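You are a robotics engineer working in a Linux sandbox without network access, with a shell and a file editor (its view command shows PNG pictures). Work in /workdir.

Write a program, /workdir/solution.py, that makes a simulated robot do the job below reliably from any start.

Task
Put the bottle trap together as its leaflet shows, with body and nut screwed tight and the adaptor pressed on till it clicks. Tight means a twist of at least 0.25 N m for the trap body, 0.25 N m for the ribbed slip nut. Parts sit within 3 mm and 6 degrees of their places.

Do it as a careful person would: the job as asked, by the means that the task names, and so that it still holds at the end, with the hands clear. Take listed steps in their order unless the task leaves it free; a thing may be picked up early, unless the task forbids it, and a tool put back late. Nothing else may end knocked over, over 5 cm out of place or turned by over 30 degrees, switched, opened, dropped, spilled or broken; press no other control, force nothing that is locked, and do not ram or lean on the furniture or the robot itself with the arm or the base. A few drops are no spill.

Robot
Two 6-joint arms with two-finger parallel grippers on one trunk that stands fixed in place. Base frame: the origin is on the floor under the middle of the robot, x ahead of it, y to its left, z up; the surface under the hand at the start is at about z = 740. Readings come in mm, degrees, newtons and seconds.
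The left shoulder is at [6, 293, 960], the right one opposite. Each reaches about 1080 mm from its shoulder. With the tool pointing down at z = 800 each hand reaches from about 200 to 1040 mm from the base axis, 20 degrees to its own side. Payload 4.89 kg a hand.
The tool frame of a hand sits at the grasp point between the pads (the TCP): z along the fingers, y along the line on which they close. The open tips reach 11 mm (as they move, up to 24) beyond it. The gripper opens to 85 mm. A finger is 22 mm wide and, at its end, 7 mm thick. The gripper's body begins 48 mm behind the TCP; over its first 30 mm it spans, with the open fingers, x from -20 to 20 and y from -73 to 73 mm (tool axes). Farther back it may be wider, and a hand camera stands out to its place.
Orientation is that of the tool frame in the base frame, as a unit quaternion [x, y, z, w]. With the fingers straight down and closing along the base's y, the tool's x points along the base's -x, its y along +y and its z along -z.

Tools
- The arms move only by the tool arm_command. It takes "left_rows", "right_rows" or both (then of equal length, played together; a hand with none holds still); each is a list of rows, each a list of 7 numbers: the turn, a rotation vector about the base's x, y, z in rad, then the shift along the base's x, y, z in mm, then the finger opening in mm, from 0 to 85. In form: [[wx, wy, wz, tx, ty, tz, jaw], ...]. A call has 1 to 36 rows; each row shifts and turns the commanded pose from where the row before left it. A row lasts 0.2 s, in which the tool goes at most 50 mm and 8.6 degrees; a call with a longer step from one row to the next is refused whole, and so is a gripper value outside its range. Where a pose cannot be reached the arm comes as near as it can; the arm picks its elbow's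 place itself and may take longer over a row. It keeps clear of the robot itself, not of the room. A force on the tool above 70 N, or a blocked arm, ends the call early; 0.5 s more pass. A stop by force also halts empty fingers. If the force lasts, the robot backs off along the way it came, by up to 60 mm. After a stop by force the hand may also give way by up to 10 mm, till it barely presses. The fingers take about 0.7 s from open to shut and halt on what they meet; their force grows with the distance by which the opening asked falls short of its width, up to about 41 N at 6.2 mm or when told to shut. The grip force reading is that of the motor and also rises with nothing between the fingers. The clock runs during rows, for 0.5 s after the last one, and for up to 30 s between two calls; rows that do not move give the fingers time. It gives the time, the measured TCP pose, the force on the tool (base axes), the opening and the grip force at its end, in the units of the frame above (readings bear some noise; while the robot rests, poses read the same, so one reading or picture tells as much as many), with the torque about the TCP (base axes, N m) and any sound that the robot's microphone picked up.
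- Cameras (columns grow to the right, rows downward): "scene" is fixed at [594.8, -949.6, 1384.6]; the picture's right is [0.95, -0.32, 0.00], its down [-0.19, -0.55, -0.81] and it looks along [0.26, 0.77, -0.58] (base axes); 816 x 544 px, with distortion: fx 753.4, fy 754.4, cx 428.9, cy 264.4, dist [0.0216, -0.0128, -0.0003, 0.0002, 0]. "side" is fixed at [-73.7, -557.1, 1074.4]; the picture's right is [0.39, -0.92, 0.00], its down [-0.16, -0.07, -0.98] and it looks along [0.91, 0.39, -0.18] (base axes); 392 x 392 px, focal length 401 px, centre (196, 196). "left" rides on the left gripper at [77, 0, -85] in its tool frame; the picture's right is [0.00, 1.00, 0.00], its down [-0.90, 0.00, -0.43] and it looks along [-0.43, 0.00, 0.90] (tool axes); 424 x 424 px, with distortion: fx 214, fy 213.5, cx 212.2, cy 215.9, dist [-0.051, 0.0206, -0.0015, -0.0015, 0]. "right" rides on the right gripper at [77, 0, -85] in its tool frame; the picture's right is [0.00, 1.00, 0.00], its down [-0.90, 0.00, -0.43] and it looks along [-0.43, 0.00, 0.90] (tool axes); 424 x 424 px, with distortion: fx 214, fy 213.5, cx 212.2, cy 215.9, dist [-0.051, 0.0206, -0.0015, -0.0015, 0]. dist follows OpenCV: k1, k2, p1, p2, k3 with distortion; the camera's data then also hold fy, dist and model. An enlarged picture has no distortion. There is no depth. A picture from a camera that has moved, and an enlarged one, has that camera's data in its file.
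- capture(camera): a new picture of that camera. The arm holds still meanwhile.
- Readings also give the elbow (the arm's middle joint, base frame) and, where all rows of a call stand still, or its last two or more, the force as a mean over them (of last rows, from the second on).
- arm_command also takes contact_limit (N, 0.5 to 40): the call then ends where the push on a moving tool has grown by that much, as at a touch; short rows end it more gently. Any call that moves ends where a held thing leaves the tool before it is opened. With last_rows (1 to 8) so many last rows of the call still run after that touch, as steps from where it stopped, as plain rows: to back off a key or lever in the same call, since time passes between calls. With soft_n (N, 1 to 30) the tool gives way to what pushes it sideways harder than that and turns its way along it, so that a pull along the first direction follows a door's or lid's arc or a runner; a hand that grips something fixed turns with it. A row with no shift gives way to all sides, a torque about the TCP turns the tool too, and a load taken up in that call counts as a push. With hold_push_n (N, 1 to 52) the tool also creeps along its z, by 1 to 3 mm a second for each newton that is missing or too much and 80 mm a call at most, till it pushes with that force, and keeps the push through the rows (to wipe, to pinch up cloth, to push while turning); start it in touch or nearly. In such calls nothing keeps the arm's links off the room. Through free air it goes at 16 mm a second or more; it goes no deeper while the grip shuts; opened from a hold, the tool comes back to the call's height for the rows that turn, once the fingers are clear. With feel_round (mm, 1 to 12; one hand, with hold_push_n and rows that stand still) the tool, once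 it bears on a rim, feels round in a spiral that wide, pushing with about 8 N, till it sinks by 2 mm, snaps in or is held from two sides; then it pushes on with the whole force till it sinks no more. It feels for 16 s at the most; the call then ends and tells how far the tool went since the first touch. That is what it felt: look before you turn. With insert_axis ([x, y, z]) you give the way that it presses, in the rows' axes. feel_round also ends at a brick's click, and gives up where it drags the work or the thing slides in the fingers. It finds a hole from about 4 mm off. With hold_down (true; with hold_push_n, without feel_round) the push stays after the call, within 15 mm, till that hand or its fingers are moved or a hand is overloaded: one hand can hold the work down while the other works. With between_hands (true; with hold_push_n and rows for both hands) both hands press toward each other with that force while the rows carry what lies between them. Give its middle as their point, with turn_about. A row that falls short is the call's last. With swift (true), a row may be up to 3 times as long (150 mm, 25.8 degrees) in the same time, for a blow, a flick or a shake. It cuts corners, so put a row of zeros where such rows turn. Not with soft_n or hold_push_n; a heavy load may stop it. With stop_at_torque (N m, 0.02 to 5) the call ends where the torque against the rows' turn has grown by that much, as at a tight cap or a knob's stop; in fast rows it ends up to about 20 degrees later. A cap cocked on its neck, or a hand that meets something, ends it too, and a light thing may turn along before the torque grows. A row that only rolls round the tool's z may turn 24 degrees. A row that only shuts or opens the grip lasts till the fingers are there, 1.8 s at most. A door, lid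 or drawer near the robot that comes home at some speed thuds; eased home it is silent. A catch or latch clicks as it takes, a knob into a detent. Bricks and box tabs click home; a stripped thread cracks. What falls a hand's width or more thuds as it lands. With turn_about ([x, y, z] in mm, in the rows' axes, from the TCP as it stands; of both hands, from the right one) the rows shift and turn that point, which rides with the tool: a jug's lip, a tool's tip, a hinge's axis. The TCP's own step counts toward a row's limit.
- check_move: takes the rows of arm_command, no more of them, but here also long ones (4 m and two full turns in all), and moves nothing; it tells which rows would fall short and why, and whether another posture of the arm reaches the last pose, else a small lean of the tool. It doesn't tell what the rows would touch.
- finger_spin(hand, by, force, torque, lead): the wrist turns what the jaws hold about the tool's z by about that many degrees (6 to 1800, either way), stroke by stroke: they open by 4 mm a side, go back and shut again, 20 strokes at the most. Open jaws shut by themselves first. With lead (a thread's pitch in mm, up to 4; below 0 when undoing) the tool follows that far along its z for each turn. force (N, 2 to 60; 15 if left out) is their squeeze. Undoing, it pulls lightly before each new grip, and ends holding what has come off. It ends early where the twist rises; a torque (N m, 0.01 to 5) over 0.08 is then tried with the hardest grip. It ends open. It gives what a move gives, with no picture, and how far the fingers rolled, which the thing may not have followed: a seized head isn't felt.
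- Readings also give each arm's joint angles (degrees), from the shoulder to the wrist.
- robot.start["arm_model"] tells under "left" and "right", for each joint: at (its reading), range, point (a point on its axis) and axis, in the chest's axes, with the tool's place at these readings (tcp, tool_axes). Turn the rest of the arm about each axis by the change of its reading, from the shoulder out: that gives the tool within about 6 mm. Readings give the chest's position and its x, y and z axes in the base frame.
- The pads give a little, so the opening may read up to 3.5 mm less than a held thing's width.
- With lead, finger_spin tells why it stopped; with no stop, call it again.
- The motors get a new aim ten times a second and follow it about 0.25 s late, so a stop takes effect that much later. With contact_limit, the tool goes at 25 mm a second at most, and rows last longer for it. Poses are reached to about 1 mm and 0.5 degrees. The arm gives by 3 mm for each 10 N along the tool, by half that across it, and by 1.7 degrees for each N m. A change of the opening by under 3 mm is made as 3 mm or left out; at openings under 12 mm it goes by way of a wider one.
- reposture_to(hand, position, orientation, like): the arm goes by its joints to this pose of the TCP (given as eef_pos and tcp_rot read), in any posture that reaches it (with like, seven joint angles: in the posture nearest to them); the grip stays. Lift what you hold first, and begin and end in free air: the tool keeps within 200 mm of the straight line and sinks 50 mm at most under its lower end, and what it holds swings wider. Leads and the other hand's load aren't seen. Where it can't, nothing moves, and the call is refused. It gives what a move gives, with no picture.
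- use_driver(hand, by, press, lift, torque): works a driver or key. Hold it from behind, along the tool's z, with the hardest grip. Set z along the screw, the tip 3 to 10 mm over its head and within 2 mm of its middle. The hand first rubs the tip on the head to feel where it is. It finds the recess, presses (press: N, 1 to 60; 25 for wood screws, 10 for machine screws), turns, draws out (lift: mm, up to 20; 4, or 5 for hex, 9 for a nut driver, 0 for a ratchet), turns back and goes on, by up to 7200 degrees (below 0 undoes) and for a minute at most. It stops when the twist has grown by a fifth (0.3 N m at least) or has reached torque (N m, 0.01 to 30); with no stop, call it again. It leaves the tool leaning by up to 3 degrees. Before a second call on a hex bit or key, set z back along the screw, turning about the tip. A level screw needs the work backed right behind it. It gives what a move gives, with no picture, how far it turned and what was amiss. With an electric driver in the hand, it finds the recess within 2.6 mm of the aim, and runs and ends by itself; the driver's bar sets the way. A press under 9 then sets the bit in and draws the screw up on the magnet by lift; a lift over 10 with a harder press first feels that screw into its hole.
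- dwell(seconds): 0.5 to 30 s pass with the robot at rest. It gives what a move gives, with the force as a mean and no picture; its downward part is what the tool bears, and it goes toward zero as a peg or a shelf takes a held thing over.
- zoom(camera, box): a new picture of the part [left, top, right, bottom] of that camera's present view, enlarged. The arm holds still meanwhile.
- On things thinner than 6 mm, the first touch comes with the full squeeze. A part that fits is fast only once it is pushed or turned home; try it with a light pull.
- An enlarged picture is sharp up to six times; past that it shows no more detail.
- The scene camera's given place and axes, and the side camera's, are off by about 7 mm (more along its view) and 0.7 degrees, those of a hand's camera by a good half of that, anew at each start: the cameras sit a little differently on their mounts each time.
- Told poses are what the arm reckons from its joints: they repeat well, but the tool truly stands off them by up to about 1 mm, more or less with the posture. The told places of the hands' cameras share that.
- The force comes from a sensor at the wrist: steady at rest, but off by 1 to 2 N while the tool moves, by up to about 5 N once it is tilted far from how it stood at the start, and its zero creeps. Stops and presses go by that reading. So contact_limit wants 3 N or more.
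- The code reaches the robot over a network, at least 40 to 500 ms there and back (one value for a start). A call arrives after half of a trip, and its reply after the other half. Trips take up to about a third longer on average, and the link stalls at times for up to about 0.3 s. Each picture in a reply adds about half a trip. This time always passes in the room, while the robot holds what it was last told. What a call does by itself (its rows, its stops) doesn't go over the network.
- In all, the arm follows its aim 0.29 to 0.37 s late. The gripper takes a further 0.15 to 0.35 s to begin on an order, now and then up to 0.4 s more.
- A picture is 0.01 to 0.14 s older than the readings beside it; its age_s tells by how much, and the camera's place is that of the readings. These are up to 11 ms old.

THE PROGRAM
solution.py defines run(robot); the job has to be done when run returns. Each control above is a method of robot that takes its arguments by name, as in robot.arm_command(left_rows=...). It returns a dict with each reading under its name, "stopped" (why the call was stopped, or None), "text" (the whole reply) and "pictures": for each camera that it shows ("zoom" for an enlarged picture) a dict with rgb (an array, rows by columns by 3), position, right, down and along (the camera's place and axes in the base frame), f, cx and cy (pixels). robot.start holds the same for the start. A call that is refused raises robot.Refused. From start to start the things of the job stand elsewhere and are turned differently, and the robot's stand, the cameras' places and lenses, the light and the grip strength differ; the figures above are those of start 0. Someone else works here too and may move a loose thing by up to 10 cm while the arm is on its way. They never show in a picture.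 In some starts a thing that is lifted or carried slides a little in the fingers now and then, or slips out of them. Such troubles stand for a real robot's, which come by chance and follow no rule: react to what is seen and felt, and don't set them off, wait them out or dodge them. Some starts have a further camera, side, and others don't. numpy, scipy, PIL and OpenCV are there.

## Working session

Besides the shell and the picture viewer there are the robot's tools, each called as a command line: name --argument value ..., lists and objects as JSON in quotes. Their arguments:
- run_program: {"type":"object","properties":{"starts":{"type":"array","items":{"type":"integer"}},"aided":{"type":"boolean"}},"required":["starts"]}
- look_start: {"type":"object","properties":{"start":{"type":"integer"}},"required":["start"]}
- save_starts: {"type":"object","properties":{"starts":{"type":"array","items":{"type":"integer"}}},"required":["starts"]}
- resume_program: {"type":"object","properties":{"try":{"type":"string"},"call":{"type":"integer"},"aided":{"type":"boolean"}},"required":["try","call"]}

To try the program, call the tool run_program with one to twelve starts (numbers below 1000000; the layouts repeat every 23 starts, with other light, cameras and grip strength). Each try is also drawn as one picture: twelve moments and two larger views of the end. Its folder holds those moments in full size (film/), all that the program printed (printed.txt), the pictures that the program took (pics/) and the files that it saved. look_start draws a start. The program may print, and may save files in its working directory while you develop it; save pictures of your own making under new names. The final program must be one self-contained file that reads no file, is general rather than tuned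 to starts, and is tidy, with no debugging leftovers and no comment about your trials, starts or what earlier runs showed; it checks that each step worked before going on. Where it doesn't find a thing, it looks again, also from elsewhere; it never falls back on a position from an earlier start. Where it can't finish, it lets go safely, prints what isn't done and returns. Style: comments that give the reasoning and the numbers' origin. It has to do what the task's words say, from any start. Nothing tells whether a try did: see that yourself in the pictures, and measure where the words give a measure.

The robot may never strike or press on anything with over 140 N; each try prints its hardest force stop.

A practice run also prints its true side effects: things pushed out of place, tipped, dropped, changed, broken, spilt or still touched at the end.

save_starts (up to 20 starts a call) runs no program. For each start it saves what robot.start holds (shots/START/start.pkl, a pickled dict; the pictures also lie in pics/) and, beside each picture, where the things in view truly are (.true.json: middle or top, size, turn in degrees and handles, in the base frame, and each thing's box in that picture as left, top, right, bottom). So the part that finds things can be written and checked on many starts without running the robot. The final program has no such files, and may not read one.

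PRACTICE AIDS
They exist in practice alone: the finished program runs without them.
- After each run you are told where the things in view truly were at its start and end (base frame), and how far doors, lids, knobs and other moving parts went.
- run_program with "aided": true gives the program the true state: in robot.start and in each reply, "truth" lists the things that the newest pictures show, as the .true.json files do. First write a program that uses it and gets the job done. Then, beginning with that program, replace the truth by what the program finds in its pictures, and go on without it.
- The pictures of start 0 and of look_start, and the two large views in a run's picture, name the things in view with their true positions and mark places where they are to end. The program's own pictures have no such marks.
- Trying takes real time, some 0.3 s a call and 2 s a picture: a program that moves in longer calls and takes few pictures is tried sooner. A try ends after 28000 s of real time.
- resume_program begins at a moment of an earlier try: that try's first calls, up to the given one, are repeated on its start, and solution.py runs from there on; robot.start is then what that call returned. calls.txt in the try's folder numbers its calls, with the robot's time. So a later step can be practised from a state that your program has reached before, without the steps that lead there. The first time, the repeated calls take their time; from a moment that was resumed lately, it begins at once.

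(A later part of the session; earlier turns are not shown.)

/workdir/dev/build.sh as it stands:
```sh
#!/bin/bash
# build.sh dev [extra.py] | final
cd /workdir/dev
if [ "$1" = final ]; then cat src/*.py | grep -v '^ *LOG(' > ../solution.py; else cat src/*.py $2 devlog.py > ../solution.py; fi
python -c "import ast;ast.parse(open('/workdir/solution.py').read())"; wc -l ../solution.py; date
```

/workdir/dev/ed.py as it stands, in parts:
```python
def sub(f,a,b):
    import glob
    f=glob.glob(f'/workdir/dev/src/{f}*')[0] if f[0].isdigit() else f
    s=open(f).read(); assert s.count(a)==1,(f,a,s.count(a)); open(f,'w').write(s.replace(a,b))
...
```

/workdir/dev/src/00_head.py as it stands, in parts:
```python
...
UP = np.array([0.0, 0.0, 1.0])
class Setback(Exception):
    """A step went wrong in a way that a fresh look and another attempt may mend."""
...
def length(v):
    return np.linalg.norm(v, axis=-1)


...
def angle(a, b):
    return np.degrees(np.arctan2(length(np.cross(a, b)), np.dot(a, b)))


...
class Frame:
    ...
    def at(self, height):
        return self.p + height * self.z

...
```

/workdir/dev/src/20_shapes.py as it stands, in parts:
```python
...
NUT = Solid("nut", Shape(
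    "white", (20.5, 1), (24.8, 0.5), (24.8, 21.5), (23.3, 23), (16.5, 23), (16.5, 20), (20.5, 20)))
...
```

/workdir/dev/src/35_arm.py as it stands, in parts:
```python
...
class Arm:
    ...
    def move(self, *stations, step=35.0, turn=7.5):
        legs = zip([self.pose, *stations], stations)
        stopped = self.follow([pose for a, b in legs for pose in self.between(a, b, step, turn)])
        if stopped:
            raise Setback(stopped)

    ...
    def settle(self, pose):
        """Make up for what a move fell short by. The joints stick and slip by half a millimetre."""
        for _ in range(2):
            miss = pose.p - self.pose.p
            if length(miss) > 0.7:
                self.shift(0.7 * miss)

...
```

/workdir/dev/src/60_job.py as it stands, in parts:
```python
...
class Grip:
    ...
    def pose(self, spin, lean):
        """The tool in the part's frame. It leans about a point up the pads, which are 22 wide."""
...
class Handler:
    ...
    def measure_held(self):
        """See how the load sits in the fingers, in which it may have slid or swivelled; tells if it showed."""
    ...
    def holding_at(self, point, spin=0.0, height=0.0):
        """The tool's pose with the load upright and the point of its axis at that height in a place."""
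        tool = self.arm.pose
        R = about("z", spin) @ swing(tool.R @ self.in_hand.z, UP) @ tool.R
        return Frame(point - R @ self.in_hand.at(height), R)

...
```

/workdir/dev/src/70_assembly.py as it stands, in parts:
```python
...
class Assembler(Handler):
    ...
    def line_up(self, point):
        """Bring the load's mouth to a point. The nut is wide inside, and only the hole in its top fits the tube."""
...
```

```bash
cd /workdir/dev; cat src/60_job.py
```

```text
# ---------------------------------------------------------------------------
# Handling
# ---------------------------------------------------------------------------

class Grip:
    """How a part is held: between the heights low and high, with the fingers width apart, off its axis by offset."""

    def __init__(self, low, high, width, offset=0.0, inside=False):
        self.low, self.high, self.width, self.offset, self.inside = low, high, width, offset, inside
        self.loose = width + (-10.0 if inside else 12.5 if offset else 16.0)
        self.tight = width + 3.0 if inside else 0.0

    def pose(self, spin, lean):
        """The tool in the part's frame. It leans about a point up the pads, which are 22 wide."""
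        R, up = about("z", spin) @ about("y", 180 + lean), min(8.0, (self.high - self.low) / 2)
        cos, sin = np.cos(np.radians(lean)), np.sin(np.radians(lean))
        height = self.low + up * cos + 11 * abs(sin)
        # A ring is so low that only the lower corners of leaning fingers get at it.
        corner = 11 * sin * unit(R[:, 0] * [1, 1, 0]) if self.offset else 0.0
        return Frame(height * UP + self.offset * R[:, 1] + corner - (tip_depth(self.width) - up) * R[:, 2], R)


# On the four outer corners of the fingers the soft rings stay round and centre
# themselves. They stand out 3 mm under the tips, so that they are over their
# neck before the tips meet its rim. The nut is held high, to keep the palm off the tube.
GRIPS = {BOWL: Grip(43, 56, 52), SIEVE: Grip(55, 70, 17), SEAL: Grip(2.7, 7, 34.5, inside=True),
         BODY: Grip(65, 80, 39), TUBE: Grip(68, 90, 32), WASHER: Grip(3, 7, 10.7, inside=True),
         NUT: Grip(13.5, 22, 49), ADAPTOR: Grip(19, 36, 49)}
# A pinch of its wall makes a ring oval, but will do to move it, also with the hand leaning.
CARRYING = {**GRIPS, SEAL: Grip(1.5, 7, 4.5, offset=27), WASHER: Grip(1.5, 7, 4.5, offset=15.5)}

# The height of each part's foot above the bowl's in the finished trap.
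SEATS = {BOWL: 0.0, SIEVE: 4.0, SEAL: 33.8, BODY: 41.0, TUBE: 99.0, WASHER: 121.0, NUT: 108.8, ADAPTOR: 172.7}


def joined(parts):
    """The trap as far as it is built from these parts."""
    return Solid("trap", *[(shape, place + SEATS[part] * UP) for part in parts for shape, place in part.pieces])


class Handler:
    """Finds things on the bench, picks them up and sets them down."""

    def __init__(self, robot):
        self.robot = robot
        self.scene = Picture(robot.start["pictures"]["scene"])
        self.bench = Bench(find_mat([Picture(robot.start["pictures"][name]) for name in ("scene", "left", "right")])[1])
        self.things = self.bench.things
        self.arm, self.helper = sorted((Arm(robot, side) for side in ("left", "right")),
                                       key=lambda arm: length(arm.base - self.bench.mat.p))
        self.expected = list(PARTS)  # what should be somewhere on the table
        self.reserved = []  # places to be kept free, each with its radius
        self.held = self.grip = self.in_hand = None

    # Getting about

    @property
    def load(self):
        return self.in_hand.out(self.held.skin) if self.held else None

    @property
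    def trap(self):
        return self.expected[0]

    @property
    def loose(self):
        return [solid for solid in self.things if solid is not self.trap or not self.bench.hands]

    @property
    def headroom(self):
        return max(SKYLINE, TABLE + self.trap.height + 14)

    def home(self, roll, height):
        return self.arm.posed([*self.bench.mat.out([-50, -30, 0])[:2], height], roll)

    def spare(self, *arguments, **options):
        return self.bench.spare(self.arm, *arguments, **options)

    def travel(self, goal):
        """Go up, across above the skyline and down; over the trap or by the table's middle if need be."""
        arm, load = self.arm, self.load
        gap = arm.gap if self.held else arm.opening
        lowest = load if self.held else np.array([[0, 0, tip_depth(0)]])

        def raised(pose, height, way=UP):
            return pose + way * max(0.0, height - pose.out(lowest)[:, 2].min()) / max(way[2], 0.3)

        def exit_from(pose):
            inward = unit((self.home(0, 0).p - pose.p) * [1, 1, 0])
            exits = [raised(pose, SKYLINE, way) for way in (UP, -pose.z, UP + 0.5 * inward, UP + 1.2 * inward)]
            return next((end for end in exits if self.spare([pose, end], gap, load=load) >= 0), pose)

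        a, b, high = exit_from(arm.pose), exit_from(goal), max(self.headroom, TABLE + 175)
        line = arm.between(a, b, 15.0)
        hops = [raised(pose, high) for pose in (line[len(line) // 2], a, b)]
        middles = [raised(self.home(arm.roll(end), end.p[2]), high) for end in (a, b)]
        for detour in ([], *([pose] for pose in hops + middles), hops[1:], middles, [hops[1], *middles],
                       [*middles, hops[2]], [hops[1], *middles, hops[2]]):
            stations = [arm.pose, a, *detour, b, goal]
            stations = [n for m, n in zip(stations, stations[1:]) if length(m.p - n.p) + np.abs(m.R - n.R).max() > 1e-3]
            if self.spare([arm.pose, *stations], gap, load=load) >= -1.5:
                return arm.move(*stations)
        raise Setback("the arm has no clear way")

    def withdraw(self):
        """Back the hand out along its fingers till it is above what it has let go, or its load is off the trap."""
        arm = self.arm
        over_trap = self.trap in self.things and length((arm.pose.p - self.things[self.trap].p)[:2]) < 50
        if self.held:
            rise = (self.headroom - arm.pose.out(self.load)[:, 2].min()) * over_trap
        else:
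            rise = (self.headroom if over_trap else SKYLINE) + tip_depth(0) - arm.pose.p[2]
        for way in (-arm.pose.z, unit(UP + 0.3 * unit((arm.base - arm.pose.p) * [1, 1, 0]))):
            goal = arm.pose + way * rise / max(way[2], 0.5)
            if rise > 1 and arm.limbs(goal) is not None:
                return arm.move(goal, step=10.0 if self.held else 25.0)

    # Finding things

    def overviews(self, height, rolls):
        self.arm.opening = 85.0
        for roll in rolls:
            self.travel(self.home(roll, height))
            yield self.arm.picture()

    def settle_in(self):
        """Park the helper, find the parts and calibrate the hand's camera on them."""
        arm, helper, bench = self.arm, self.helper, self.bench
        high = TABLE + 360
        helper.move(helper.pose + UP * (high - helper.pose.p[2]), helper.posed([330, 0.36 * helper.base[1], high], 0))
        pictures = list(self.overviews(TABLE + 215, (0, -110, 110)))
        bench.mat = find_mat(pictures)[1]
        afloat = STANDING + [0, 0, 9, 0, 0, 0]
        self.things.clear()
        groups = bench.survey(pictures, self.expected, afloat, toppled=False)
        LOG("survey", [(g[0].solid.name, len(g), round(float(max(s.merit for s in g)), 2)) for g in groups])
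        # Close views of one part from three sides fix the camera across its view, and
        # the parallax between those from aside and from right above fixes it along the view.
        for solid in sorted(self.things, key=lambda solid: length(self.things[solid].p - self.home(0, TABLE).p)):
            close = []
            for roll, back in ((120, 0), (120, 77), (0, 77), (0, -25), (-120, 0), (-120, 77)):
                pose = arm.posed([*self.things[solid].p[:2], SKYLINE + tip_depth(0)], roll)
                pose += -back * pose.x
                if bench.clearance(arm, pose, arm.gap) < 0:
                    continue
                self.travel(pose)
                seen = bench.track(arm.picture(surround(solid, self.things[solid], 10)), solid, 20.0, afloat)
                if not seen or seen.merit < 0.2:
                    break
                close.append(seen)
            if len(close) >= 4:
                for group, place in zip(groups, arm.calibrate(groups + [close])):
                    self.things[group[0].solid] = Frame([*place, TABLE], self.things[group[0].solid].R)
                return
        raise Setback("no part shows well enough to calibrate the hand's camera")

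    def lost(self):
        return [solid for solid in self.expected if solid not in self.things and solid is not self.held]

    def further_views(self):
        yield from self.overviews(TABLE + 270, [np.clip(self.arm.roll(self.arm.pose), -120, 120)])
        self.scene.camera += self.bench.mat.p - find_mat([self.scene])[1].p
        box = self.scene.box(self.bench.places(50.0) + 30 * UP)
        yield Picture(self.robot.zoom(camera="scene", box=box)["pictures"]["zoom"], self.scene.camera)
        yield from self.overviews(TABLE + 240, (-150, -50, 50, 150))

    def find_lost(self):
        """Look from more and more places for whatever is not where it was."""
        pictures = []
        for picture in self.further_views() if self.lost() else ():
            pictures.append(picture)
            LOG("   seeking", [solid.name for solid in self.lost()])
            self.bench.survey(pictures[-2:], self.lost())
            if not self.lost():
                break

    def glance(self):
        """Check the things in the hand camera's view; gives those that are where they were."""
        picture = self.arm.picture()
        confirmed = self.bench.review(picture, self.loose)
        self.bench.survey([picture], self.lost())
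        return confirmed

    def where(self, solid):
        if solid not in self.things:
            self.find_lost()
        if solid not in self.things:
            raise Setback(f"the {solid.name} is nowhere to be seen")
        return self.things[solid]

    # Picking up

    def pick(self, solid, grip, pose):
        """Lift a thing, after a look from close by whether all is still where it was."""
        arm, planned = self.arm, self.things[solid]
        arm.opening = grip.loose
        self.travel(self.bench.approach(solid, pose)[0])
        if solid not in self.glance() or self.lost():
            if self.things.get(solid) is planned:
                del self.things[solid]
            raise Setback("something has been moved")
        seen, at = self.things[solid], planned.at(grip.low)
        turn = about("z", heading(seen.z) - heading(planned.z) if planned.tilt > 45 else 0)
        pose = Frame([*seen.at(grip.low)[:2], at[2]], turn) @ (pose + -at)
        if self.spare([arm.pose, pose], grip.loose, solid) < -2:
            raise Setback(f"the way to the {solid.name} is not clear")
        arm.move(self.bench.approach(solid, pose)[1], step=25.0)
        if arm.feel(pose) and length(arm.pose.p - pose.p) > 2:
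            del self.things[solid]
            raise Setback(f"the fingers met something on their way to the {solid.name}")
        arm.settle(pose)
        arm.fingers(grip.tight)
        LOG("picked", solid.name, pose.into(arm.pose.p), "lean", angle(pose.z, -UP), "roll", arm.roll(pose), S=arm)
        self.held, self.grip, self.in_hand = solid, grip, arm.pose.inverse() @ self.things.pop(solid)
        if abs(arm.gap - grip.width) > 3.5 or arm.gap < SHUT:
            arm.fingers(grip.loose)
            self.lose()
        arm.move(arm.pose + 8 * UP, step=4.0)

    def check_hold(self):
        if self.arm.gap < max(SHUT, self.grip.width - 5):
            self.lose()

    def lose(self):
        solid, self.held = self.held, None
        raise Setback(f"the {solid.name} is not in the fingers")

    def measure_held(self):
        """See how the load sits in the fingers, in which it may have slid or swivelled; tells if it showed."""
        self.check_hold()
        tool, solid, grip = self.arm.pose, self.held, self.grip
        if grip.offset:  # A pinched ring is out of shape, so its size doesn't tell its distance.
            return False
        frame, pivot = tool @ self.in_hand, (grip.low + grip.high) / 2
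        picture = self.arm.picture(surround(solid, frame, 8))
        swivels = [rotation(np.radians(a) * tool.y) @ frame.R for a in span(24, 4.0)]
        places = frame.at(pivot) + grid(span(8, 1.5), span(2, 1.5), np.arange(-4.5, 13, 1.5)) @ tool.R.T
        found = search(picture, solid, places, np.array([3, 3, 3, 5, 5, 5]), turns=[
            Frame(-pivot * R[:, 2], R) for R in swivels], count=3, step=1.5, pivot=pivot)
        unmoved = Sighting(picture, solid, frame, np.array([1, 1, 1, 2, 2, 5]), pivot=pivot)
        seen = max(found + [unmoved], key=lambda sighting: sighting.support + 0.04 * (sighting is unmoved))
        LOG("   held", solid.name, seen.support, unmoved.support, "moved", (seen.frame.p - frame.p) @ tool.R, "axis", np.degrees(seen.frame.z @ tool.R)[:2], V=(picture, seen))
        if seen.support > 0.35:
            self.in_hand = tool.inverse() @ seen.frame
        elif grip.inside:  # Only the picture tells of a ring, which is too soft to halt the fingers.
            self.arm.fingers(grip.loose)
            self.lose()
        return seen.support > 0.35

    # Setting down

    def holding_at(self, point, spin=0.0, height=0.0):
        """The tool's pose with the load upright and the point of its axis at that height in a place."""
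        tool = self.arm.pose
        R = about("z", spin) @ swing(tool.R @ self.in_hand.z, UP) @ tool.R
        return Frame(point - R @ self.in_hand.at(height), R)

    def let_go(self):
        self.arm.fingers(self.grip.loose)
        self.held = None

    def workable(self, p):
        """Whether the hand can turn right round over a place, and reach the finished trap's top."""
        local = self.bench.mat.into(p)[:2]
        return ((local > TABLE_FROM + 28).all() and self.bench.room(p + 200 * UP) > 118 and self.bench.room(p) > 50
                and all(Bench(self.bench.mat).clearance(self.arm, self.arm.posed(p + height * UP, 0), 60) >= 0
                        for height in (120, 260)))

    def free_spots(self, shunned=()):
        """Workable places for the load, the best first: roomy, and then close to where it is."""
        spots = np.array([p for p in self.bench.places(20.0) if self.workable(p)])
        taken = [(frame.at(solid.height / 2), solid.reach) for solid, frame in self.things.items()]
        taken += [*self.reserved, *shunned]
        room = np.min([length((spots - p)[:, :2]) - reach for p, reach in taken], axis=0) - self.held.reach
        order = np.argsort(length(spots - self.arm.pose.p) / 10 - room.clip(None, 45))
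        return spots[order[room[order] > 8]]

    def set_down(self, spots):
        """Stand the load upright on the first spot that will do, carrying it low where the way is clear."""
        arm, solid = self.arm, self.held
        self.measure_held()
        for spot in spots:
            poses = [self.holding_at(spot + 8 * UP, spin) for spin in range(0, 360, 20)]
            for pose in sorted(poses, key=lambda pose: abs(arm.roll(pose) - arm.roll(arm.pose)) + 2 * angle(pose.z, arm.pose.z)):
                way = [pose + 100 * UP, pose + -8 * UP, pose + -100 * pose.z]
                if self.spare(way, self.grip.loose) < 3 or self.spare(way[1::-1], arm.gap, load=self.load) < 3:
                    continue
                if (arm.pose @ self.in_hand).tilt < 10 and self.spare([arm.pose, pose], arm.gap, load=self.load) >= 0:
                    arm.move(pose, step=20.0)
                else:
                    self.travel(pose + 12 * UP)
                self.measure_held()
                arm.move(self.holding_at(spot + 5 * UP))
                arm.feel(self.holding_at(spot - 2 * UP), step=2.0)
                frame = arm.pose @ self.in_hand
                LOG("set down", solid.name, frame.p, frame.tilt, S=arm)
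                self.let_go()
                self.things[solid] = Frame([*frame.p[:2], TABLE], swing(frame.z, UP) @ frame.R)
                return self.withdraw()
        raise Setback(f"there is no place to set the {solid.name} down")

    def empty_hand(self):
        """Set down what is held, unless it turns out to be lost, and go clear."""
        try:
            if self.held:
                self.check_hold()
                self.withdraw()
                self.set_down(self.free_spots())
        except Setback:
            if self.held:
                raise
        self.withdraw()

    def rehome(self, solid, spots=None):
        """Move a thing to a free spot; if it cannot be got at, move a neighbour that is in the way instead."""
        place = self.where(solid).p
        neighbours = sorted(self.loose, key=lambda thing: length(self.things[thing].p - place))
        cleared = Bench(self.bench.mat, self.things, self.bench.hands)
        for thing in neighbours[:4]:
            if thing is not solid:
                del cleared.things[thing]
                if not cleared.best_pose(self.arm, solid, CARRYING[solid]):
                    continue
            pose = self.bench.best_pose(self.arm, thing, CARRYING[thing])
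            if pose:
                self.pick(thing, CARRYING[thing], pose)
                return self.set_down(spots or self.free_spots() if thing is solid else self.free_spots([(place, 90)]))
        raise Setback(f"the {solid.name} is out of the hand's reach")


def surround(solid, frame, margin):
    """Points that enclose a placed solid with a margin."""
    return (frame.out(solid.skin[::4])[:, None] + margin * np.vstack([np.eye(3), -np.eye(3)])).reshape(-1, 3)
```

```bash
cd /workdir/dev; cat src/70_assembly.py
```

```text
# ---------------------------------------------------------------------------
# The job
# ---------------------------------------------------------------------------

MATES = {SIEVE: BOWL, SEAL: BOWL, BODY: BOWL, TUBE: BODY, WASHER: TUBE, NUT: TUBE, ADAPTOR: TUBE}
# How far above its seat a part comes to rest when it is merely set on: on the start of
# its thread, or on the bead that it has to click over.
PROUD = {BODY: 6.0, NUT: 6.0, ADAPTOR: 5.0}
PITCH = 2.5
TIGHT = 0.4  # the 0.25 asked for, 0.05 that a thread takes to run, and a margin for the sensor
ATTEMPTS = 7
DOCK_ROOM = 66.0  # what the outlet sweeps, with a margin


class Dock:
    """A place for the bowl by the table's near edge, with the way in which the helper holds it there.

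    Its own friction on the mat would not take the twist. The hand lies nearly level, to be under the
    outlet's sweep, with its tips 7 mm past the axis between the table and the flange; what sticks
    out below it is beyond the table's edge.
    """

    # The wrist flipped or not, the hand's yaw and pitch, and the bowl's x on the mat. Where the
    # robot stands close to the table, only a flipped wrist fits between them, coming from aside.
    STANCES = [(False, 0, 10, -155), (True, 25, 18, -146), (True, 40, 18, -163), (True, 50, 18, -179)]

    def __init__(self, mat, place, flipped, yaw, pitch):
        self.place, self.flipped = place, flipped
        R = mat.R @ about("z", yaw) @ about("y", 90 + pitch) @ about("z", 180 * flipped)
        self.pose = Frame(place + 14 * (UP - R[:, 2]), R)
        self.before = self.pose + (5 * UP - 70 * self.pose.z)
        self.above = self.before + 150 * UP
        self.hand = (Hand(GRIPS[BOWL].width), self.pose)
        self.footprint = [(place, DOCK_ROOM), (self.pose.at(-45), 80.0), (self.pose.at(-100), 80.0)]

    def room_from(self, points):
        return min(length((points - middle)[:, :2]).min() - radius for middle, radius in self.footprint)


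class Assembler(Handler):
    """Builds the trap up from the bowl, in the leaflet's order."""

    def __init__(self, robot):
        super().__init__(robot)
        self.built = [BOWL]
        self.way_back = []  # the helper's, while it is at the table

    # Holding the bowl

    def helper_reaches(self, dock):
        """Whether the helper gets to a dock clear of the room, the robot's beam and the other arm."""
        arm, helper = self.arm, self.helper.turned_over() if dock.flipped else self.helper
        way = [helper.pose, dock.above, dock.before, dock.pose + 8 * UP]
        if helper.flipped != dock.flipped or Bench(self.bench.mat).spare(helper, way, 70.0) < 0:
            return False
        limbs = np.vstack([helper.limbs(pose) for pose in way[1:]])
        corners = self.bench.mat.out(grid([-1, 1], [-1, 1], [1]) * [*MAT_HALF, 100])
        others = np.vstack([points for p in corners if (points := arm.limbs(arm.posed(p, 0))) is not None])
        return (length(limbs[:, None] - others).min() > 2 * LIMB_RADIUS + 10
                and length((limbs[6:, ::2] - BEAM_EDGE).clip(0)).min() > LIMB_RADIUS - 8)

    def docks(self):
        """The docks that both hands reach, in the first stance that has several."""
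        mat, bowl = self.bench.mat, self.where(BOWL).p
        docks = []
        for *stance, x in Dock.STANCES:
            places = mat.out(grid([x], span(135, 9.0), [0]))
            places = [bowl, *places] if length(places - bowl).min() < 7 else places
            docks += [dock for place in places if self.workable(place)
                      if self.helper_reaches(dock := Dock(mat, place, *stance))]
            if len(docks) >= 8:
                break
        if not docks:
            raise Setback("there is no place that both hands reach")
        return docks

    def choose_dock(self):
        """The dock that needs the least clearing, and the things that are in its way."""
        options = []
        for dock in self.docks():
            room = {solid: dock.room_from(frame.out(solid.skin)) for solid, frame in self.bench.others(BOWL)}
            crowd, far = [solid for solid in room if room[solid] < 0], length(dock.place - self.things[BOWL].p)
            options.append((100 * len(crowd) - min(15, *room.values()) + 40 * (far > 1) + far / 30, (dock, crowd)))
        dock, crowd = cheapest(options)
        return dock, crowd or self.boxed_in(dock)

    def boxed_in(self, dock):
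        """The parts that the hand could not get at, past the trap and the helper, when their turn comes."""
        parts = []
        for count, part in enumerate(PARTS[1:], 1):
            later = {solid: self.where(solid) for solid in PARTS[count:]}
            bench = Bench(self.bench.mat, {joined(PARTS[:count]).core: Frame(dock.place), **later}, [dock.hand])
            if not bench.best_pose(self.arm, part, CARRYING[part]):
                parts.append(part)
        return parts

    def moor(self):
        """Stand the bowl by the table's edge and have the helper hold it there."""
        for _ in range(8):
            self.find_lost()
            dock, crowd = self.choose_dock()
            LOG("dock", dock.place, heading(dock.pose.z @ self.bench.mat.R), [solid.name for solid in crowd])
            self.reserved = [(middle, radius + 10) for middle, radius in dock.footprint]
            if crowd:
                self.rehome(crowd[0])
            elif length(dock.place - self.things[BOWL].p) > 1:
                self.rehome(BOWL, [dock.place])
            else:
                return self.hold_bowl(dock)
        raise Setback("the bowl does not get to the table's edge")

    def hold_bowl(self, dock):
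        arm, helper = self.arm, self.helper
        # The working hand watches from beyond the bowl, its camera turned away from the wall.
        mat = self.bench.mat
        lookouts = [arm.posed(dock.place + 70 * mat.x + 190 * UP, roll) for roll in span(150, 30)]
        self.travel(cheapest([(pose.x @ mat.y, pose) for pose in lookouts]))
        if dock.flipped and not helper.flipped:
            helper.flip_wrist()
        helper.opening, self.way_back = 70.0, [dock.before, dock.above, helper.pose]
        try:
            helper.move(dock.above, dock.before)
            if BOWL not in self.glance() or self.lost() or any(
                    dock.room_from(frame.out(solid.skin)) < -4 for solid, frame in self.bench.others(BOWL)):
                raise Setback("something has been moved")
            pose = dock.pose + (self.things[BOWL].p - dock.place) * [1, 1, 0]
            if helper.feel(pose + UP, limit=8.0):
                raise Setback("the helper met something on its way to the bowl")
            helper.settle(pose)
            LOG("helper", pose.into(helper.pose.p), helper.readings["joint angles"], S=helper)
            helper.fingers(0.0)
            LOG("helper", S=helper, T=(self.robot, "bowl"))
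            if abs(helper.gap - GRIPS[BOWL].width) > 3:
                raise Setback("the helper did not get hold of the bowl")
        except Setback:
            self.dismiss_helper()
            raise
        self.bench.hands = [(Hand(helper.gap), helper.pose)]

    def dismiss_helper(self):
        way, self.way_back, self.bench.hands = self.way_back, [], []
        if way:
            self.helper.fingers(70.0)
            self.helper.move(way[0], step=12.0)
            self.helper.move(*way[1:])

    def fetch(self, part):
        """Get the part into the fingers, held straight."""
        for _ in range(5):
            self.find_lost()
            if part is BODY and length(self.where(TUBE).p - self.where(self.trap).p) < DOCK_ROOM + TUBE.radius - 2:
                self.rehome(TUBE)  # It is tall enough for the outlet to sweep it over.
                continue
            self.where(part)
            pose = self.bench.best_pose(self.arm, part, GRIPS[part], [0])
            if pose:
                return self.pick(part, GRIPS[part], pose)
            self.rehome(part)
        raise Setback(f"the {part.name} cannot be gripped straight")

    # Looking at the trap

    def look_at_trap(self):
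        """An enlarged picture of the trap, from which its place and its lean are brought up to date."""
        frame = self.things[self.trap]
        picture = self.arm.picture(surround(self.trap, frame, 10))
        seen = Sighting(picture, self.trap, frame, np.array([3, 3, 0.2, 0.5, 0.5, 3]), self.bench.others(self.trap), within=5.0)
        LOG("   trap", seen and (seen.merit, seen.support, seen.shown, seen.frame.p - self.things[self.trap].p, seen.frame.tilt), V=(picture, seen))
        if seen.support < 0.2:
            raise Setback("the trap does not show in the helper's hand")
        self.things[self.trap] = self.trap.resting(seen.frame.R) + [*seen.frame.p[:2], TABLE]
        return picture

    def find_outlet(self):
        """See from right above which way the outlet points, for the hand to keep clear of it."""
        arm, frame = self.arm, self.things[self.trap]
        poses = [arm.posed([*frame.p[:2], self.headroom + 45], roll) for roll in span(150, 30)]
        poses = [pose + -77 * pose.x for pose in poses]
        self.travel(cheapest([(abs(arm.roll(pose) - arm.roll(arm.pose)) + 400 * (self.bench.clearance(arm, pose, arm.gap) < 5),
                               pose) for pose in poses]))
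        seen = self.bench.track(arm.picture(surround(self.trap.core, frame, 36)), self.trap, 4.0)
        LOG("   outlet", seen and (seen.support, heading(seen.frame.x)), T=(self.robot, "body"))
        if not seen or seen.support < 0.2:
            raise Setback("the trap does not show in the helper's hand")
        self.things[self.trap] = seen.frame

    def on_trap(self, picture, part, proud=0.0, play=0.7):
        """The sighting of one part on the trap. Only the tube sits loosely enough to lean."""
        trap, lean = self.things[self.trap], 2.0 if part in (TUBE, ADAPTOR) else 0.5
        others = [(other, trap + SEATS[other] * UP) for other in self.built if other is not part] + self.bench.hands
        return Sighting(picture, part, trap + (SEATS[part] + proud) * UP, np.array([0.7, 0.7, play, lean, lean, 1]), others)

    def sight(self, part):
        """Carry the part to beside the trap, with the camera right over it, and find the rim there."""
        arm, mate, trap, options = self.arm, MATES[part], self.things[self.trap], []
        for spin in range(0, 360, 15):
            over = self.holding_at([*trap.p[:2], self.headroom + 1], spin)
            beside = over + unit(over.x * [1, 1, 0]) * -80
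            down = self.holding_at(trap.at(SEATS[mate] + mate.height if self.grip.inside else SEATS[part]), spin)
            spare = min(self.spare([beside + UP, beside, over, down + 45 * UP], arm.gap, self.trap, self.load),
                        self.spare([over, down + 3 * UP], self.grip.loose, self.trap))
            if spare >= 0 and abs(arm.roll(over)) < ROLL_LIMIT - 10:
                # The load had better hang over the table than beyond its edge.
                outward = 25 * (over.x @ self.bench.mat.x)
                options.append((abs(arm.roll(over) - arm.roll(arm.pose)) / 20 - min(spare, 15) + outward, beside))
        if not options:
            raise Setback(f"the {part.name} cannot be put on as it is held")
        self.travel(cheapest(options))
        rim = self.on_trap(self.look_at_trap(), mate)
        LOG("   rim", mate.name, rim.support, rim.frame.at(mate.height) - self.things[self.trap].p, rim.frame.tilt)
        return rim.frame.at(mate.height)

    # Putting on

    def line_up(self, point):
        """Bring the load's mouth to a point. The nut is wide inside, and only the hole in its top fits the tube."""
        arm, mouth = self.arm, 20.0 if self.held is NUT else 0.0
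        if not self.measure_held() or angle(self.in_hand.z, -UP) > 10:
            raise Setback(f"the {self.held.name} sits askew in the fingers")
        point = point + UP * mouth * (length((arm.pose.p - point)[:2]) > 20)
        arm.move(self.holding_at(point, height=mouth), step=20.0)
        return arm.pose + (point - (arm.pose @ self.in_hand).at(mouth))

    def lower(self, rest):
        """Let the load down by touch; tells whether its foot came to that height.

        The hand gives way after each touch, which centres a part that only rubs.
        """
        arm = self.arm
        arm.tare()
        for _ in range(4):
            proud = (arm.pose @ self.in_hand).p[2] - rest
            touched = arm.feel(arm.pose + -min(proud + 3, 24) * self.things[self.trap].z, step=2.5, limit=6.0)
            LOG("put", self.held.name, "proud", (arm.pose @ self.in_hand).p[2] - rest, (arm.pose @ self.in_hand).p - self.things[self.trap].p, S=arm)
            if (arm.pose @ self.in_hand).p[2] - rest < (2.5 if touched else 0.5):
                arm.ease()
                return True
        return False

    def put_on(self, part):
        arm, grip = self.arm, self.grip
        rim = self.sight(part)
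        self.line_up(rim + UP * (self.headroom - rim[2]))
        for _ in range(3):
            arm.settle(self.line_up(rim + 4 * UP))
            above = arm.pose + 8 * UP
            if self.lower(rim[2] - grip.low if grip.inside else TABLE + SEATS[part] + PROUD.get(part, 0.0)):
                if part not in PROUD:
                    self.let_go()
                self.held = None
                return self.count_in(self.built + [part])
            arm.move(above, step=10.0)
        raise Setback(f"the {part.name} catches on its way down")

    def count_in(self, parts):
        """Take these parts for the trap, and the rest for loose."""
        frame = self.things.pop(self.trap)
        self.built, self.expected = parts, [joined(parts), *PARTS[len(parts):]]
        self.things[self.trap] = frame

    def miss(self, part):
        self.count_in(self.built[:-1])
        raise Setback(f"the {part.name} is not on the trap")

    # Making fast

    def over_trap(self, height, opening, roll=None):
        """Bring the fingertips down the trap's axis to a height; tells by how much they fall short."""
        arm, trap = self.arm, self.things[self.trap]
        roll = arm.roll(arm.pose) if roll is None else roll
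        goal = arm.posed(trap.at(height + tip_depth(opening)), np.clip(roll, -150, 150))
        arm.opening = opening
        self.travel(goal + trap.z * (self.trap.height + 14 - height))
        arm.tare()
        arm.feel(goal, limit=6.0)
        arm.ease()
        return arm.pose.p[2] - goal.p[2]

    def gauge(self, part):
        """How far a part stands above its seat, from the height at which the fingertips meet its top."""
        self.withdraw()
        proud = self.over_trap(SEATS[part] + part.height - 6, GRIPS[part].width - 12) - 6
        LOG("   gauge", part.name, proud, S=self.arm, T=(self.robot, part.name))
        self.withdraw()
        if proud < -3.5:
            self.miss(part)
        return proud

    def take_hold(self, part):
        """Grip a part that is on the trap, unless it is still held and has not slid."""
        arm, grip = self.arm, GRIPS[part]
        slid = arm.pose.at(tip_depth(grip.width))[2] - TABLE - SEATS[part] - PROUD[part] - grip.low
        if arm.opening > 0 or arm.gap < SHUT or abs(slid) > 2.5:
            arm.fingers(grip.loose)
            self.over_trap(SEATS[part] + self.gauge(part) + grip.low, grip.loose)
            arm.fingers(0.0)
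        if abs(arm.gap - grip.width) > 3.5:
            arm.fingers(grip.loose)
            self.miss(part)

    def screw(self, part):
        """Screw a part down; tells whether it took the full twist."""
        arm = self.arm
        self.take_hold(part)
        reply = arm.note(self.robot.finger_spin(hand=arm.side, by=1000, force=25, torque=TIGHT, lead=PITCH))
        LOG("spin", reply["stopped"], reply.get("fingers rolled"), reply.get("heard"), arm.pose.p[2], T=(self.robot, part.name, "bowl"))
        arm.opening = GRIPS[part].loose
        return "torque asked for" in (reply["stopped"] or "")

    def click(self, part):
        """Press the adaptor down; tells whether it was heard to click or bore more than a click takes."""
        arm = self.arm
        self.take_hold(part)
        for _ in range(6):
            arm.shift(-7 * UP, step=2.0)
            LOG("  push", S=arm)
            home = "heard" in arm.reply or arm.push > 28
            if home:
                break
        arm.ease()
        arm.fingers(GRIPS[part].loose)
        return home

    def coax(self, ring):
        """Work down a ring that hangs askew: spread it off the rim, then press on it at four places."""
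        arm, grip, mate = self.arm, GRIPS[ring], MATES[ring]
        self.over_trap(SEATS[mate] + mate.height + 0.5, grip.loose, -45)
        arm.fingers(grip.tight)
        arm.move(arm.posed(arm.pose.p, 45))
        arm.fingers(grip.loose)
        for roll in (45, -45):
            self.withdraw()
            short = self.over_trap(SEATS[ring] + ring.height + 1, 2 * ring.radius - 4, roll)
            LOG("   coax", short, S=arm, T=(self.robot, ring.name))
            arm.fingers(2 * ring.radius + 8)

    def shows_seated(self, part):
        """Whether the part shows at its seat."""
        self.withdraw()
        self.arm.fingers(70.0)
        seen = self.on_trap(self.look_at_trap(), part, play=2.0)
        proud = seen.frame.p[2] - TABLE - SEATS[part]
        LOG("   seat", part.name, seen.merit, seen.support, seen.shown, proud, T=(self.robot, part.name))
        return seen.support > 0.3 and abs(proud) < 2.5 and seen.merit > 0.1

    def fasten(self, part):
        """Make a part fast that is on the trap, and check it. White on white, the screwed ones hardly show."""
        if part in RINGS:
            if not self.shows_seated(part):
                self.coax(part)
                if not self.shows_seated(part):
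                    self.miss(part)
            return
        if part in PROUD:
            home = (self.click if part is ADAPTOR else self.screw)(part) and self.gauge(part) < 1.5
        else:
            home = self.shows_seated(part) or self.gauge(part) < 1.5
        if not home:
            raise Setback(f"the {part.name} is not home")
        if part is BODY:
            self.find_outlet()

    def add(self, part):
        LOG("STATE", J=self)
        self.find_lost()
        if part in self.things:
            self.fetch(part)
            self.put_on(part)
        elif part not in self.built:  # It is nowhere on the table, so it may have fallen onto the trap.
            self.count_in(self.built + [part])
        LOG("STATE", J=self)
        self.fasten(part)

    def persist(self, step, *arguments):
        """Try a step till it works, starting afresh with an empty hand after each setback."""
        for left in range(ATTEMPTS, 0, -1):
            try:
                self.empty_hand()
                return step(*arguments)
            except (Setback, self.robot.Refused) as trouble:
                LOG("SETBACK", trouble, S=self.arm, T=(self.robot, *[part.name for part in arguments or [BOWL]]), J=self)
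                if left == 1:
                    raise Setback(str(trouble)) from trouble

    def stand_back(self):
        """Get both hands clear, whatever else has gone wrong."""
        for step in (self.empty_hand, lambda: self.travel(self.home(0, TABLE + 330)), self.dismiss_helper):
            for _ in range(2):
                with suppress(Setback, self.robot.Refused):
                    step()
                    break


def run(robot):
    job, to_do = Assembler(robot), PARTS[1:]
    try:
        job.persist(job.settle_in)
        LOG("STATE", J=job)
        job.persist(job.moor)
        while to_do:
            job.persist(job.add, to_do[0])
            del to_do[0]
    except Setback as trouble:
        print(f"Not done: {trouble}. Still to be fitted: {', '.join(part.name for part in to_do)}.")
    job.stand_back()
```

```bash
cd /workdir/dev; cat ed.py; cat devlog.py; python - <<'E'
from ed import *
sub('70','''    def line_up(self, point):
        """Bring the load's mouth to a point. The nut is wide inside, and only the hole in its top fits the tube."""
        arm, mouth = self.arm, 20.0 if self.held is NUT else 0.0
        if not self.measure_held() or angle(self.in_hand.z, -UP) > 10:
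            raise Setback(f"the {self.held.name} sits askew in the fingers")
        point = point + UP * mouth * (length((arm.pose.p - point)[:2]) > 20)
        arm.move(self.holding_at(point, height=mouth), step=20.0)
        return arm.pose + (point - (arm.pose @ self.in_hand).at(mouth))
''','''    def line_up(self, point, height=0.0):
        """Bring the load's axis, at that height, to a point; gives the pose that would do so exactly."""
        arm = self.arm
        if not self.measure_held() or angle(self.in_hand.z, -UP) > 10:
            raise Setback(f"the {self.held.name} sits askew in the fingers")
        arm.move(self.holding_at(point, height=height), step=20.0)
        return arm.pose + (point - (arm.pose @ self.in_hand).at(height))
''')
sub('70','''        self.line_up(rim + UP * (self.headroom - rim[2]))
        for _ in range(3):
            arm.settle(self.line_up(rim + 4 * UP))
''','''        self.line_up(np.array([*rim[:2], self.headroom]))
        mouth = 20.0 if part is NUT else 0.0  # The nut is wide inside; only the hole in its top fits the tube.
        for _ in range(3):
            arm.settle(self.line_up(rim + 4 * UP, mouth))
''')
E
./build.sh dev
```

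```text
def sub(f,a,b):
    import glob
    f=glob.glob(f'/workdir/dev/src/{f}*')[0] if f[0].isdigit() else f
    s=open(f).read(); assert s.count(a)==1,(f,a,s.count(a)); open(f,'w').write(s.replace(a,b))
def cut(f,a,b,new):
    """replace from marker a up to (not including) marker b (None: end)"""
    import glob
    f=glob.glob(f'/workdir/dev/src/{f}*')[0]
    s=open(f).read(); assert s.count(a)==1,(a,s.count(a)); i=s.index(a); j=s.index(b,i+1) if b else len(s)
    open(f,'w').write(s[:i]+new+s[j:])

import pickle as _pk, time as _time, traceback as _tb
np.set_printoptions(precision=2, suppress=True, linewidth=250)
_N = [0, 0]
def _fmt(x):
    if isinstance(x, (float, np.floating)): return '%.2f' % x
    if isinstance(x, tuple): return '(' + ' '.join(map(_fmt, x)) + ')'
    return ' '.join(str(x).split())
class _P(_pk.Pickler):
    def persistent_id(s, o):
        if isinstance(o, _Count): return 'robot'
        if isinstance(o, Solid): return o.name if o in PARTS else 'trap'
        if isinstance(o, type) and globals().get(o.__name__) is o: return 'class ' + o.__name__
        if getattr(o, '__name__', '') == '<lambda>': return 'lambda'
def _restore(path, robot, n):
    trap = joined(PARTS[:n]) if n > 1 else BOWL
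    class U(_pk.Unpickler):
        def persistent_load(s, k):
            if k.startswith('class '): return globals()[k[6:]]
            return {'robot': robot, 'trap': trap, 'lambda': lambda p: np.zeros(len(p), bool), **{p.name: p for p in PARTS}}[k]
    import io, base64, zlib
    j = U(io.BytesIO(zlib.decompress(base64.b64decode(path))) if len(path) > 500 else open(path, 'rb')).load(); _J[0] = j
    return j
def LOG(*a, S=None, V=None, T=None, J=None):
    if J is not None:
        _P(open('state%d_%d.pkl' % (_N[1], len(J.built)), 'wb')).dump(J)
        if str(a[0]).startswith('STATE'): return
    t = (' ' if str(a[0]).startswith(' ') else '') + ' '.join(map(_fmt, a))
    if S is not None and hasattr(S, 'reply'):
        r = S.reply
        t += ' | #%d t%.0f z%.1f F%s Tz%.2f g%.1f/%.0f %s %s' % (_N[1], r['time_s'], S.pose.p[2], S.readings['force'], S.readings['wrist_torque'][2], S.gap, S.readings['gripper_force'], (r['stopped'] or '').split('):')[-1][:28], {k: v for k, v in r.items() if not k.startswith(('left', 'right', 'chest', 'stopped')) and k not in ('text', 'truth', 'pictures', 'time_s', 'arm_model')} or '')
    if V is not None and V[1]:
        _N[0] += 1; p, s = V; t += ' v%d' % _N[0]
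        _pk.dump(dict(rgb=(np.exp(p.log) - 20).round().clip(0, 255).astype('u1'), f=p.f, c=p.centre, cam=(p.camera.p, p.camera.R), name=s.solid.name, n=len(s.solid.pieces), frame=(s.frame.p, s.frame.R), tool=(_J[0].arm.pose.p, _J[0].arm.pose.R), gap=_J[0].arm.gap), open('v%d.pkl' % _N[0], 'wb'))
    if T is not None and 'truth' in T[0].start:
        for x in T[0].capture(camera=_J[0].arm.side).get('truth') or []:
            if x['name'].split()[-1] in T[1:]: t += ' {%s %s y%s t%s %s}' % (x['name'].split()[-1], x['centre'][:2], x.get('yaw'), x.get('tilt'), x.get('foot_top_z'))
    with open('log.txt', 'a') as f: print(t.replace('.0,', ',').replace('.0]', ']'), file=f)
_J = [None]
_init = Handler.__init__
def _i(self, robot): _J[0] = self; _init(self, robot)
Handler.__init__ = _i
class _Count:
    def __init__(s, r): s._r = r
    def __getattr__(s, k):
        v = getattr(s._r, k)
        if k in ('arm_command', 'capture', 'zoom', 'dwell', 'check_move', 'finger_spin', 'reposture_to'):
            def f(**kw):
                _N[1] += 1
                r = v(**kw)
                with open('rec.pkl', 'ab') as o: _pk.dump((k, kw, r), o)
                return r
            return f
        return v
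_run = run
def run(robot):
    with open('rec.pkl', 'wb') as o: _pk.dump(('start', {}, robot.start), o)
    try: _run(_Count(robot))
    except Exception: LOG('CRASH', _tb.format_exc()[-900:]); raise
    LOG('cpu', _time.process_time())
1698 ../solution.py
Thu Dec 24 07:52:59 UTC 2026
```

run_program --starts '[46,47,48,50,51,52]' --aided true

```text
start 46: the program ran to its end; ended at 499 s after 222 calls; force stops 0; side effects: none; picture: runs/031_start46/film.png
truly, at the start (base frame, mm): trap bowl middle [826.0, -227.0, 768.0], turned -31.0 degrees; scrap sieve middle [733.0, -166.0, 775.0], turned -12.0 degrees; bowl seal middle [947.0, -335.0, 743.0], turned -54.0 degrees; inlet tube middle [882.0, -109.0, 785.0], turned 115.0 degrees; tube washer middle [784.0, -344.0, 743.0], turned -15.0 degrees; trap body middle [845.0, -410.0, 780.0], turned -151.0 degrees; ribbed slip nut middle [687.0, -328.0, 752.0], turned -142.0 degrees; waste adaptor middle [664.0, -232.0, 758.0], turned 77.0 degrees; wooden linen tray middle [573.0, -530.0, 751.0], turned -135.0 degrees; hand towel middle [374.0, -633.0, 760.0], its own corners [[469.0, -670.0, 741.0], [438.0, -578.0, 741.0], [220.0, -633.0, 741.0], [390.0, -614.0, 768.0]], 24% lying open
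truly, at the end (base frame, mm): trap bowl middle [613.0, -304.0, 770.0], turned 108.0 degrees; scrap sieve middle [627.0, -301.0, 766.0], turned -82.0 degrees; bowl seal middle [622.0, -301.0, 769.0], turned -73.0 degrees; inlet tube middle [726.0, -267.0, 767.0], turned 109.0 degrees; tube washer middle [704.0, -274.0, 769.0], turned 108.0 degrees; trap body middle [667.0, -301.0, 769.0], turned -72.0 degrees; ribbed slip nut middle [701.0, -275.0, 770.0], turned -72.0 degrees; waste adaptor middle [666.0, -229.0, 758.0], turned 77.0 degrees; wooden linen tray middle [573.0, -530.0, 751.0], turned -135.0 degrees
Not done: the adaptor is out of the hand's reach. Still to be fitted: adaptor.

start 47: the program ran to its end; ended at 588 s after 243 calls; force stops 0; side effects: none; picture: runs/031_start47/film.png
truly, at the start (base frame, mm): trap bowl middle [837.0, -133.0, 768.0], turned -136.0 degrees; scrap sieve middle [996.0, -281.0, 775.0], turned -137.0 degrees; bowl seal middle [947.0, -216.0, 743.0], turned 20.0 degrees; inlet tube middle [845.0, -229.0, 785.0], turned 35.0 degrees; tube washer middle [916.0, -353.0, 743.0], turned -47.0 degrees; trap body middle [784.0, -281.0, 780.0], turned 140.0 degrees; ribbed slip nut middle [891.0, -64.0, 752.0], turned 87.0 degrees; waste adaptor middle [841.0, -384.0, 758.0], turned -122.0 degrees; wooden linen tray middle [679.0, -495.0, 751.0], turned -135.0 degrees; hand towel middle [480.0, -597.0, 760.0], its own corners [[575.0, -635.0, 741.0], [544.0, -543.0, 741.0], [325.0, -598.0, 741.0], [496.0, -579.0, 768.0]], 24% lying open
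truly, at the end (base frame, mm): trap bowl middle [788.0, -103.0, 768.0], turned -137.0 degrees; scrap sieve middle [789.0, -102.0, 779.0], turned 147.0 degrees; bowl seal middle [788.0, -102.0, 777.0], turned -139.0 degrees; inlet tube middle [788.0, -102.0, 884.0], turned 18.0 degrees; tube washer middle [788.0, -102.0, 864.0], turned -100.0 degrees; trap body middle [775.0, -97.0, 821.0], turned 159.0 degrees; ribbed slip nut middle [788.0, -103.0, 860.0], turned -54.0 degrees; waste adaptor middle [788.0, -102.0, 931.0], turned -152.0 degrees; wooden linen tray middle [679.0, -495.0, 751.0], turned -135.0 degrees

start 48: the program ran to its end; ended at 595 s after 256 calls; force stops 0; side effects: none; picture: runs/031_start48/film.png
truly, at the start (base frame, mm): trap bowl middle [913.0, -191.0, 768.0], turned -8.0 degrees; scrap sieve middle [790.0, -119.0, 775.0], turned -150.0 degrees; bowl seal middle [877.0, -366.0, 743.0], turned -37.0 degrees; inlet tube middle [756.0, -289.0, 785.0], turned -81.0 degrees; tube washer middle [875.0, -105.0, 743.0], turned -76.0 degrees; trap body middle [1035.0, -264.0, 780.0], turned -87.0 degrees; ribbed slip nut middle [850.0, -263.0, 752.0], turned -37.0 degrees; waste adaptor middle [704.0, -227.0, 758.0], turned -161.0 degrees; wooden linen tray middle [679.0, -495.0, 751.0], turned -135.0 degrees; hand towel middle [480.0, -597.0, 760.0], its own corners [[575.0, -635.0, 741.0], [544.0, -543.0, 741.0], [325.0, -598.0, 741.0], [496.0, -579.0, 768.0]], 24% lying open
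truly, at the end (base frame, mm): trap bowl middle [753.0, -141.0, 768.0], turned -9.0 degrees; scrap sieve middle [753.0, -140.0, 779.0], turned 123.0 degrees; bowl seal middle [753.0, -140.0, 777.0], turned -25.0 degrees; inlet tube middle [753.0, -140.0, 884.0], turned -135.0 degrees; tube washer middle [753.0, -141.0, 864.0], turned -75.0 degrees; trap body middle [752.0, -155.0, 821.0], turned -94.0 degrees; ribbed slip nut middle [753.0, -141.0, 860.0], turned -77.0 degrees; waste adaptor middle [753.0, -140.0, 931.0], turned 105.0 degrees; wooden linen tray middle [679.0, -495.0, 751.0], turned -135.0 degrees

start 50: the program ran to its end; ended at 230 s after 121 calls; force stops 0; side effects: none; picture: runs/031_start50/film.png
truly, at the start (base frame, mm): trap bowl middle [659.0, -188.0, 768.0], turned 141.0 degrees; scrap sieve middle [897.0, -77.0, 775.0], turned -64.0 degrees; bowl seal middle [872.0, -245.0, 743.0], turned -88.0 degrees; inlet tube middle [750.0, -270.0, 785.0], turned -70.0 degrees; tube washer middle [965.0, -115.0, 743.0], turned 137.0 degrees; trap body middle [927.0, -347.0, 780.0], turned 143.0 degrees; ribbed slip nut middle [727.0, -128.0, 752.0], turned -123.0 degrees; waste adaptor middle [848.0, -150.0, 758.0], turned -137.0 degrees; wooden linen tray middle [643.0, -460.0, 751.0], turned -135.0 degrees; hand towel middle [445.0, -562.0, 760.0], its own corners [[540.0, -600.0, 741.0], [509.0, -508.0, 741.0], [290.0, -562.0, 741.0], [461.0, -544.0, 768.0]], 24% lying open
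truly, at the end (base frame, mm): trap bowl middle [634.0, -188.0, 768.0], turned 141.0 degrees; scrap sieve middle [633.0, -188.0, 779.0], turned -154.0 degrees; bowl seal middle [634.0, -189.0, 777.0], turned -87.0 degrees; inlet tube middle [750.0, -270.0, 785.0], turned -70.0 degrees; tube washer middle [965.0, -115.0, 743.0], turned 137.0 degrees; trap body middle [1013.0, -286.0, 767.0], turned 78.0 degrees; ribbed slip nut middle [727.0, -128.0, 752.0], turned -123.0 degrees; waste adaptor middle [848.0, -150.0, 758.0], turned -137.0 degrees; wooden linen tray middle [643.0, -460.0, 751.0], turned -135.0 degrees
Not done: the body is out of the hand's reach. Still to be fitted: body, tube, washer, nut, adaptor.

start 51: the program ran to its end; ended at 538 s after 222 calls; force stops 0; side effects: none; picture: runs/031_start51/film.png
truly, at the start (base frame, mm): trap bowl middle [759.0, -377.0, 768.0], turned 61.0 degrees; scrap sieve middle [852.0, -109.0, 775.0], turned -50.0 degrees; bowl seal middle [898.0, -454.0, 743.0], turned -33.0 degrees; inlet tube middle [715.0, -282.0, 785.0], turned 2.0 degrees; tube washer middle [897.0, -185.0, 743.0], turned -21.0 degrees; trap body middle [960.0, -281.0, 780.0], turned 89.0 degrees; ribbed slip nut middle [716.0, -156.0, 752.0], turned 53.0 degrees; waste adaptor middle [774.0, -206.0, 758.0], turned 102.0 degrees; wooden linen tray middle [608.0, -566.0, 751.0], turned -135.0 degrees; hand towel middle [410.0, -668.0, 760.0], its own corners [[505.0, -706.0, 741.0], [473.0, -614.0, 741.0], [255.0, -668.0, 741.0], [425.0, -650.0, 768.0]], 24% lying open
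truly, at the end (base frame, mm): trap bowl middle [613.0, -283.0, 768.0], turned 58.0 degrees; scrap sieve middle [612.0, -283.0, 779.0], turned -134.0 degrees; bowl seal middle [613.0, -283.0, 777.0], turned -34.0 degrees; inlet tube middle [613.0, -283.0, 884.0], turned -14.0 degrees; tube washer middle [613.0, -283.0, 864.0], turned -12.0 degrees; trap body middle [617.0, -269.0, 821.0], turned 74.0 degrees; ribbed slip nut middle [613.0, -283.0, 860.0], turned 2.0 degrees; waste adaptor middle [613.0, -283.0, 931.0], turned 73.0 degrees; wooden linen tray middle [608.0, -566.0, 751.0], turned -135.0 degrees

start 52: the program ran to its end; ended at 780 s after 281 calls; force stops 0; side effects: none; picture: runs/031_start52/film.png
truly, at the start (base frame, mm): trap bowl middle [754.0, -350.0, 768.0], turned 10.0 degrees; scrap sieve middle [978.0, -208.0, 775.0], turned 114.0 degrees; bowl seal middle [897.0, -143.0, 743.0], turned 10.0 degrees; inlet tube middle [833.0, -458.0, 785.0], turned -176.0 degrees; tube washer middle [819.0, -225.0, 743.0], turned 137.0 degrees; trap body middle [888.0, -275.0, 780.0], turned 148.0 degrees; ribbed slip nut middle [725.0, -235.0, 752.0], turned -146.0 degrees; waste adaptor middle [640.0, -288.0, 758.0], turned 109.0 degrees; wooden linen tray middle [608.0, -566.0, 751.0], turned -135.0 degrees; hand towel middle [410.0, -668.0, 760.0], its own corners [[505.0, -706.0, 741.0], [473.0, -614.0, 741.0], [255.0, -668.0, 741.0], [425.0, -650.0, 768.0]], 24% lying open
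truly, at the end (base frame, mm): trap bowl middle [702.0, -193.0, 768.0], turned 29.0 degrees; scrap sieve middle [701.0, -192.0, 779.0], turned 39.0 degrees; bowl seal middle [701.0, -194.0, 777.0], turned -163.0 degrees; inlet tube middle [701.0, -193.0, 884.0], turned 74.0 degrees; tube washer middle [702.0, -193.0, 864.0], turned 152.0 degrees; trap body middle [691.0, -183.0, 821.0], turned 135.0 degrees; ribbed slip nut middle [702.0, -193.0, 860.0], turned -139.0 degrees; waste adaptor middle [701.0, -193.0, 931.0], turned 137.0 degrees; wooden linen tray middle [608.0, -566.0, 751.0], turned -135.0 degrees
```

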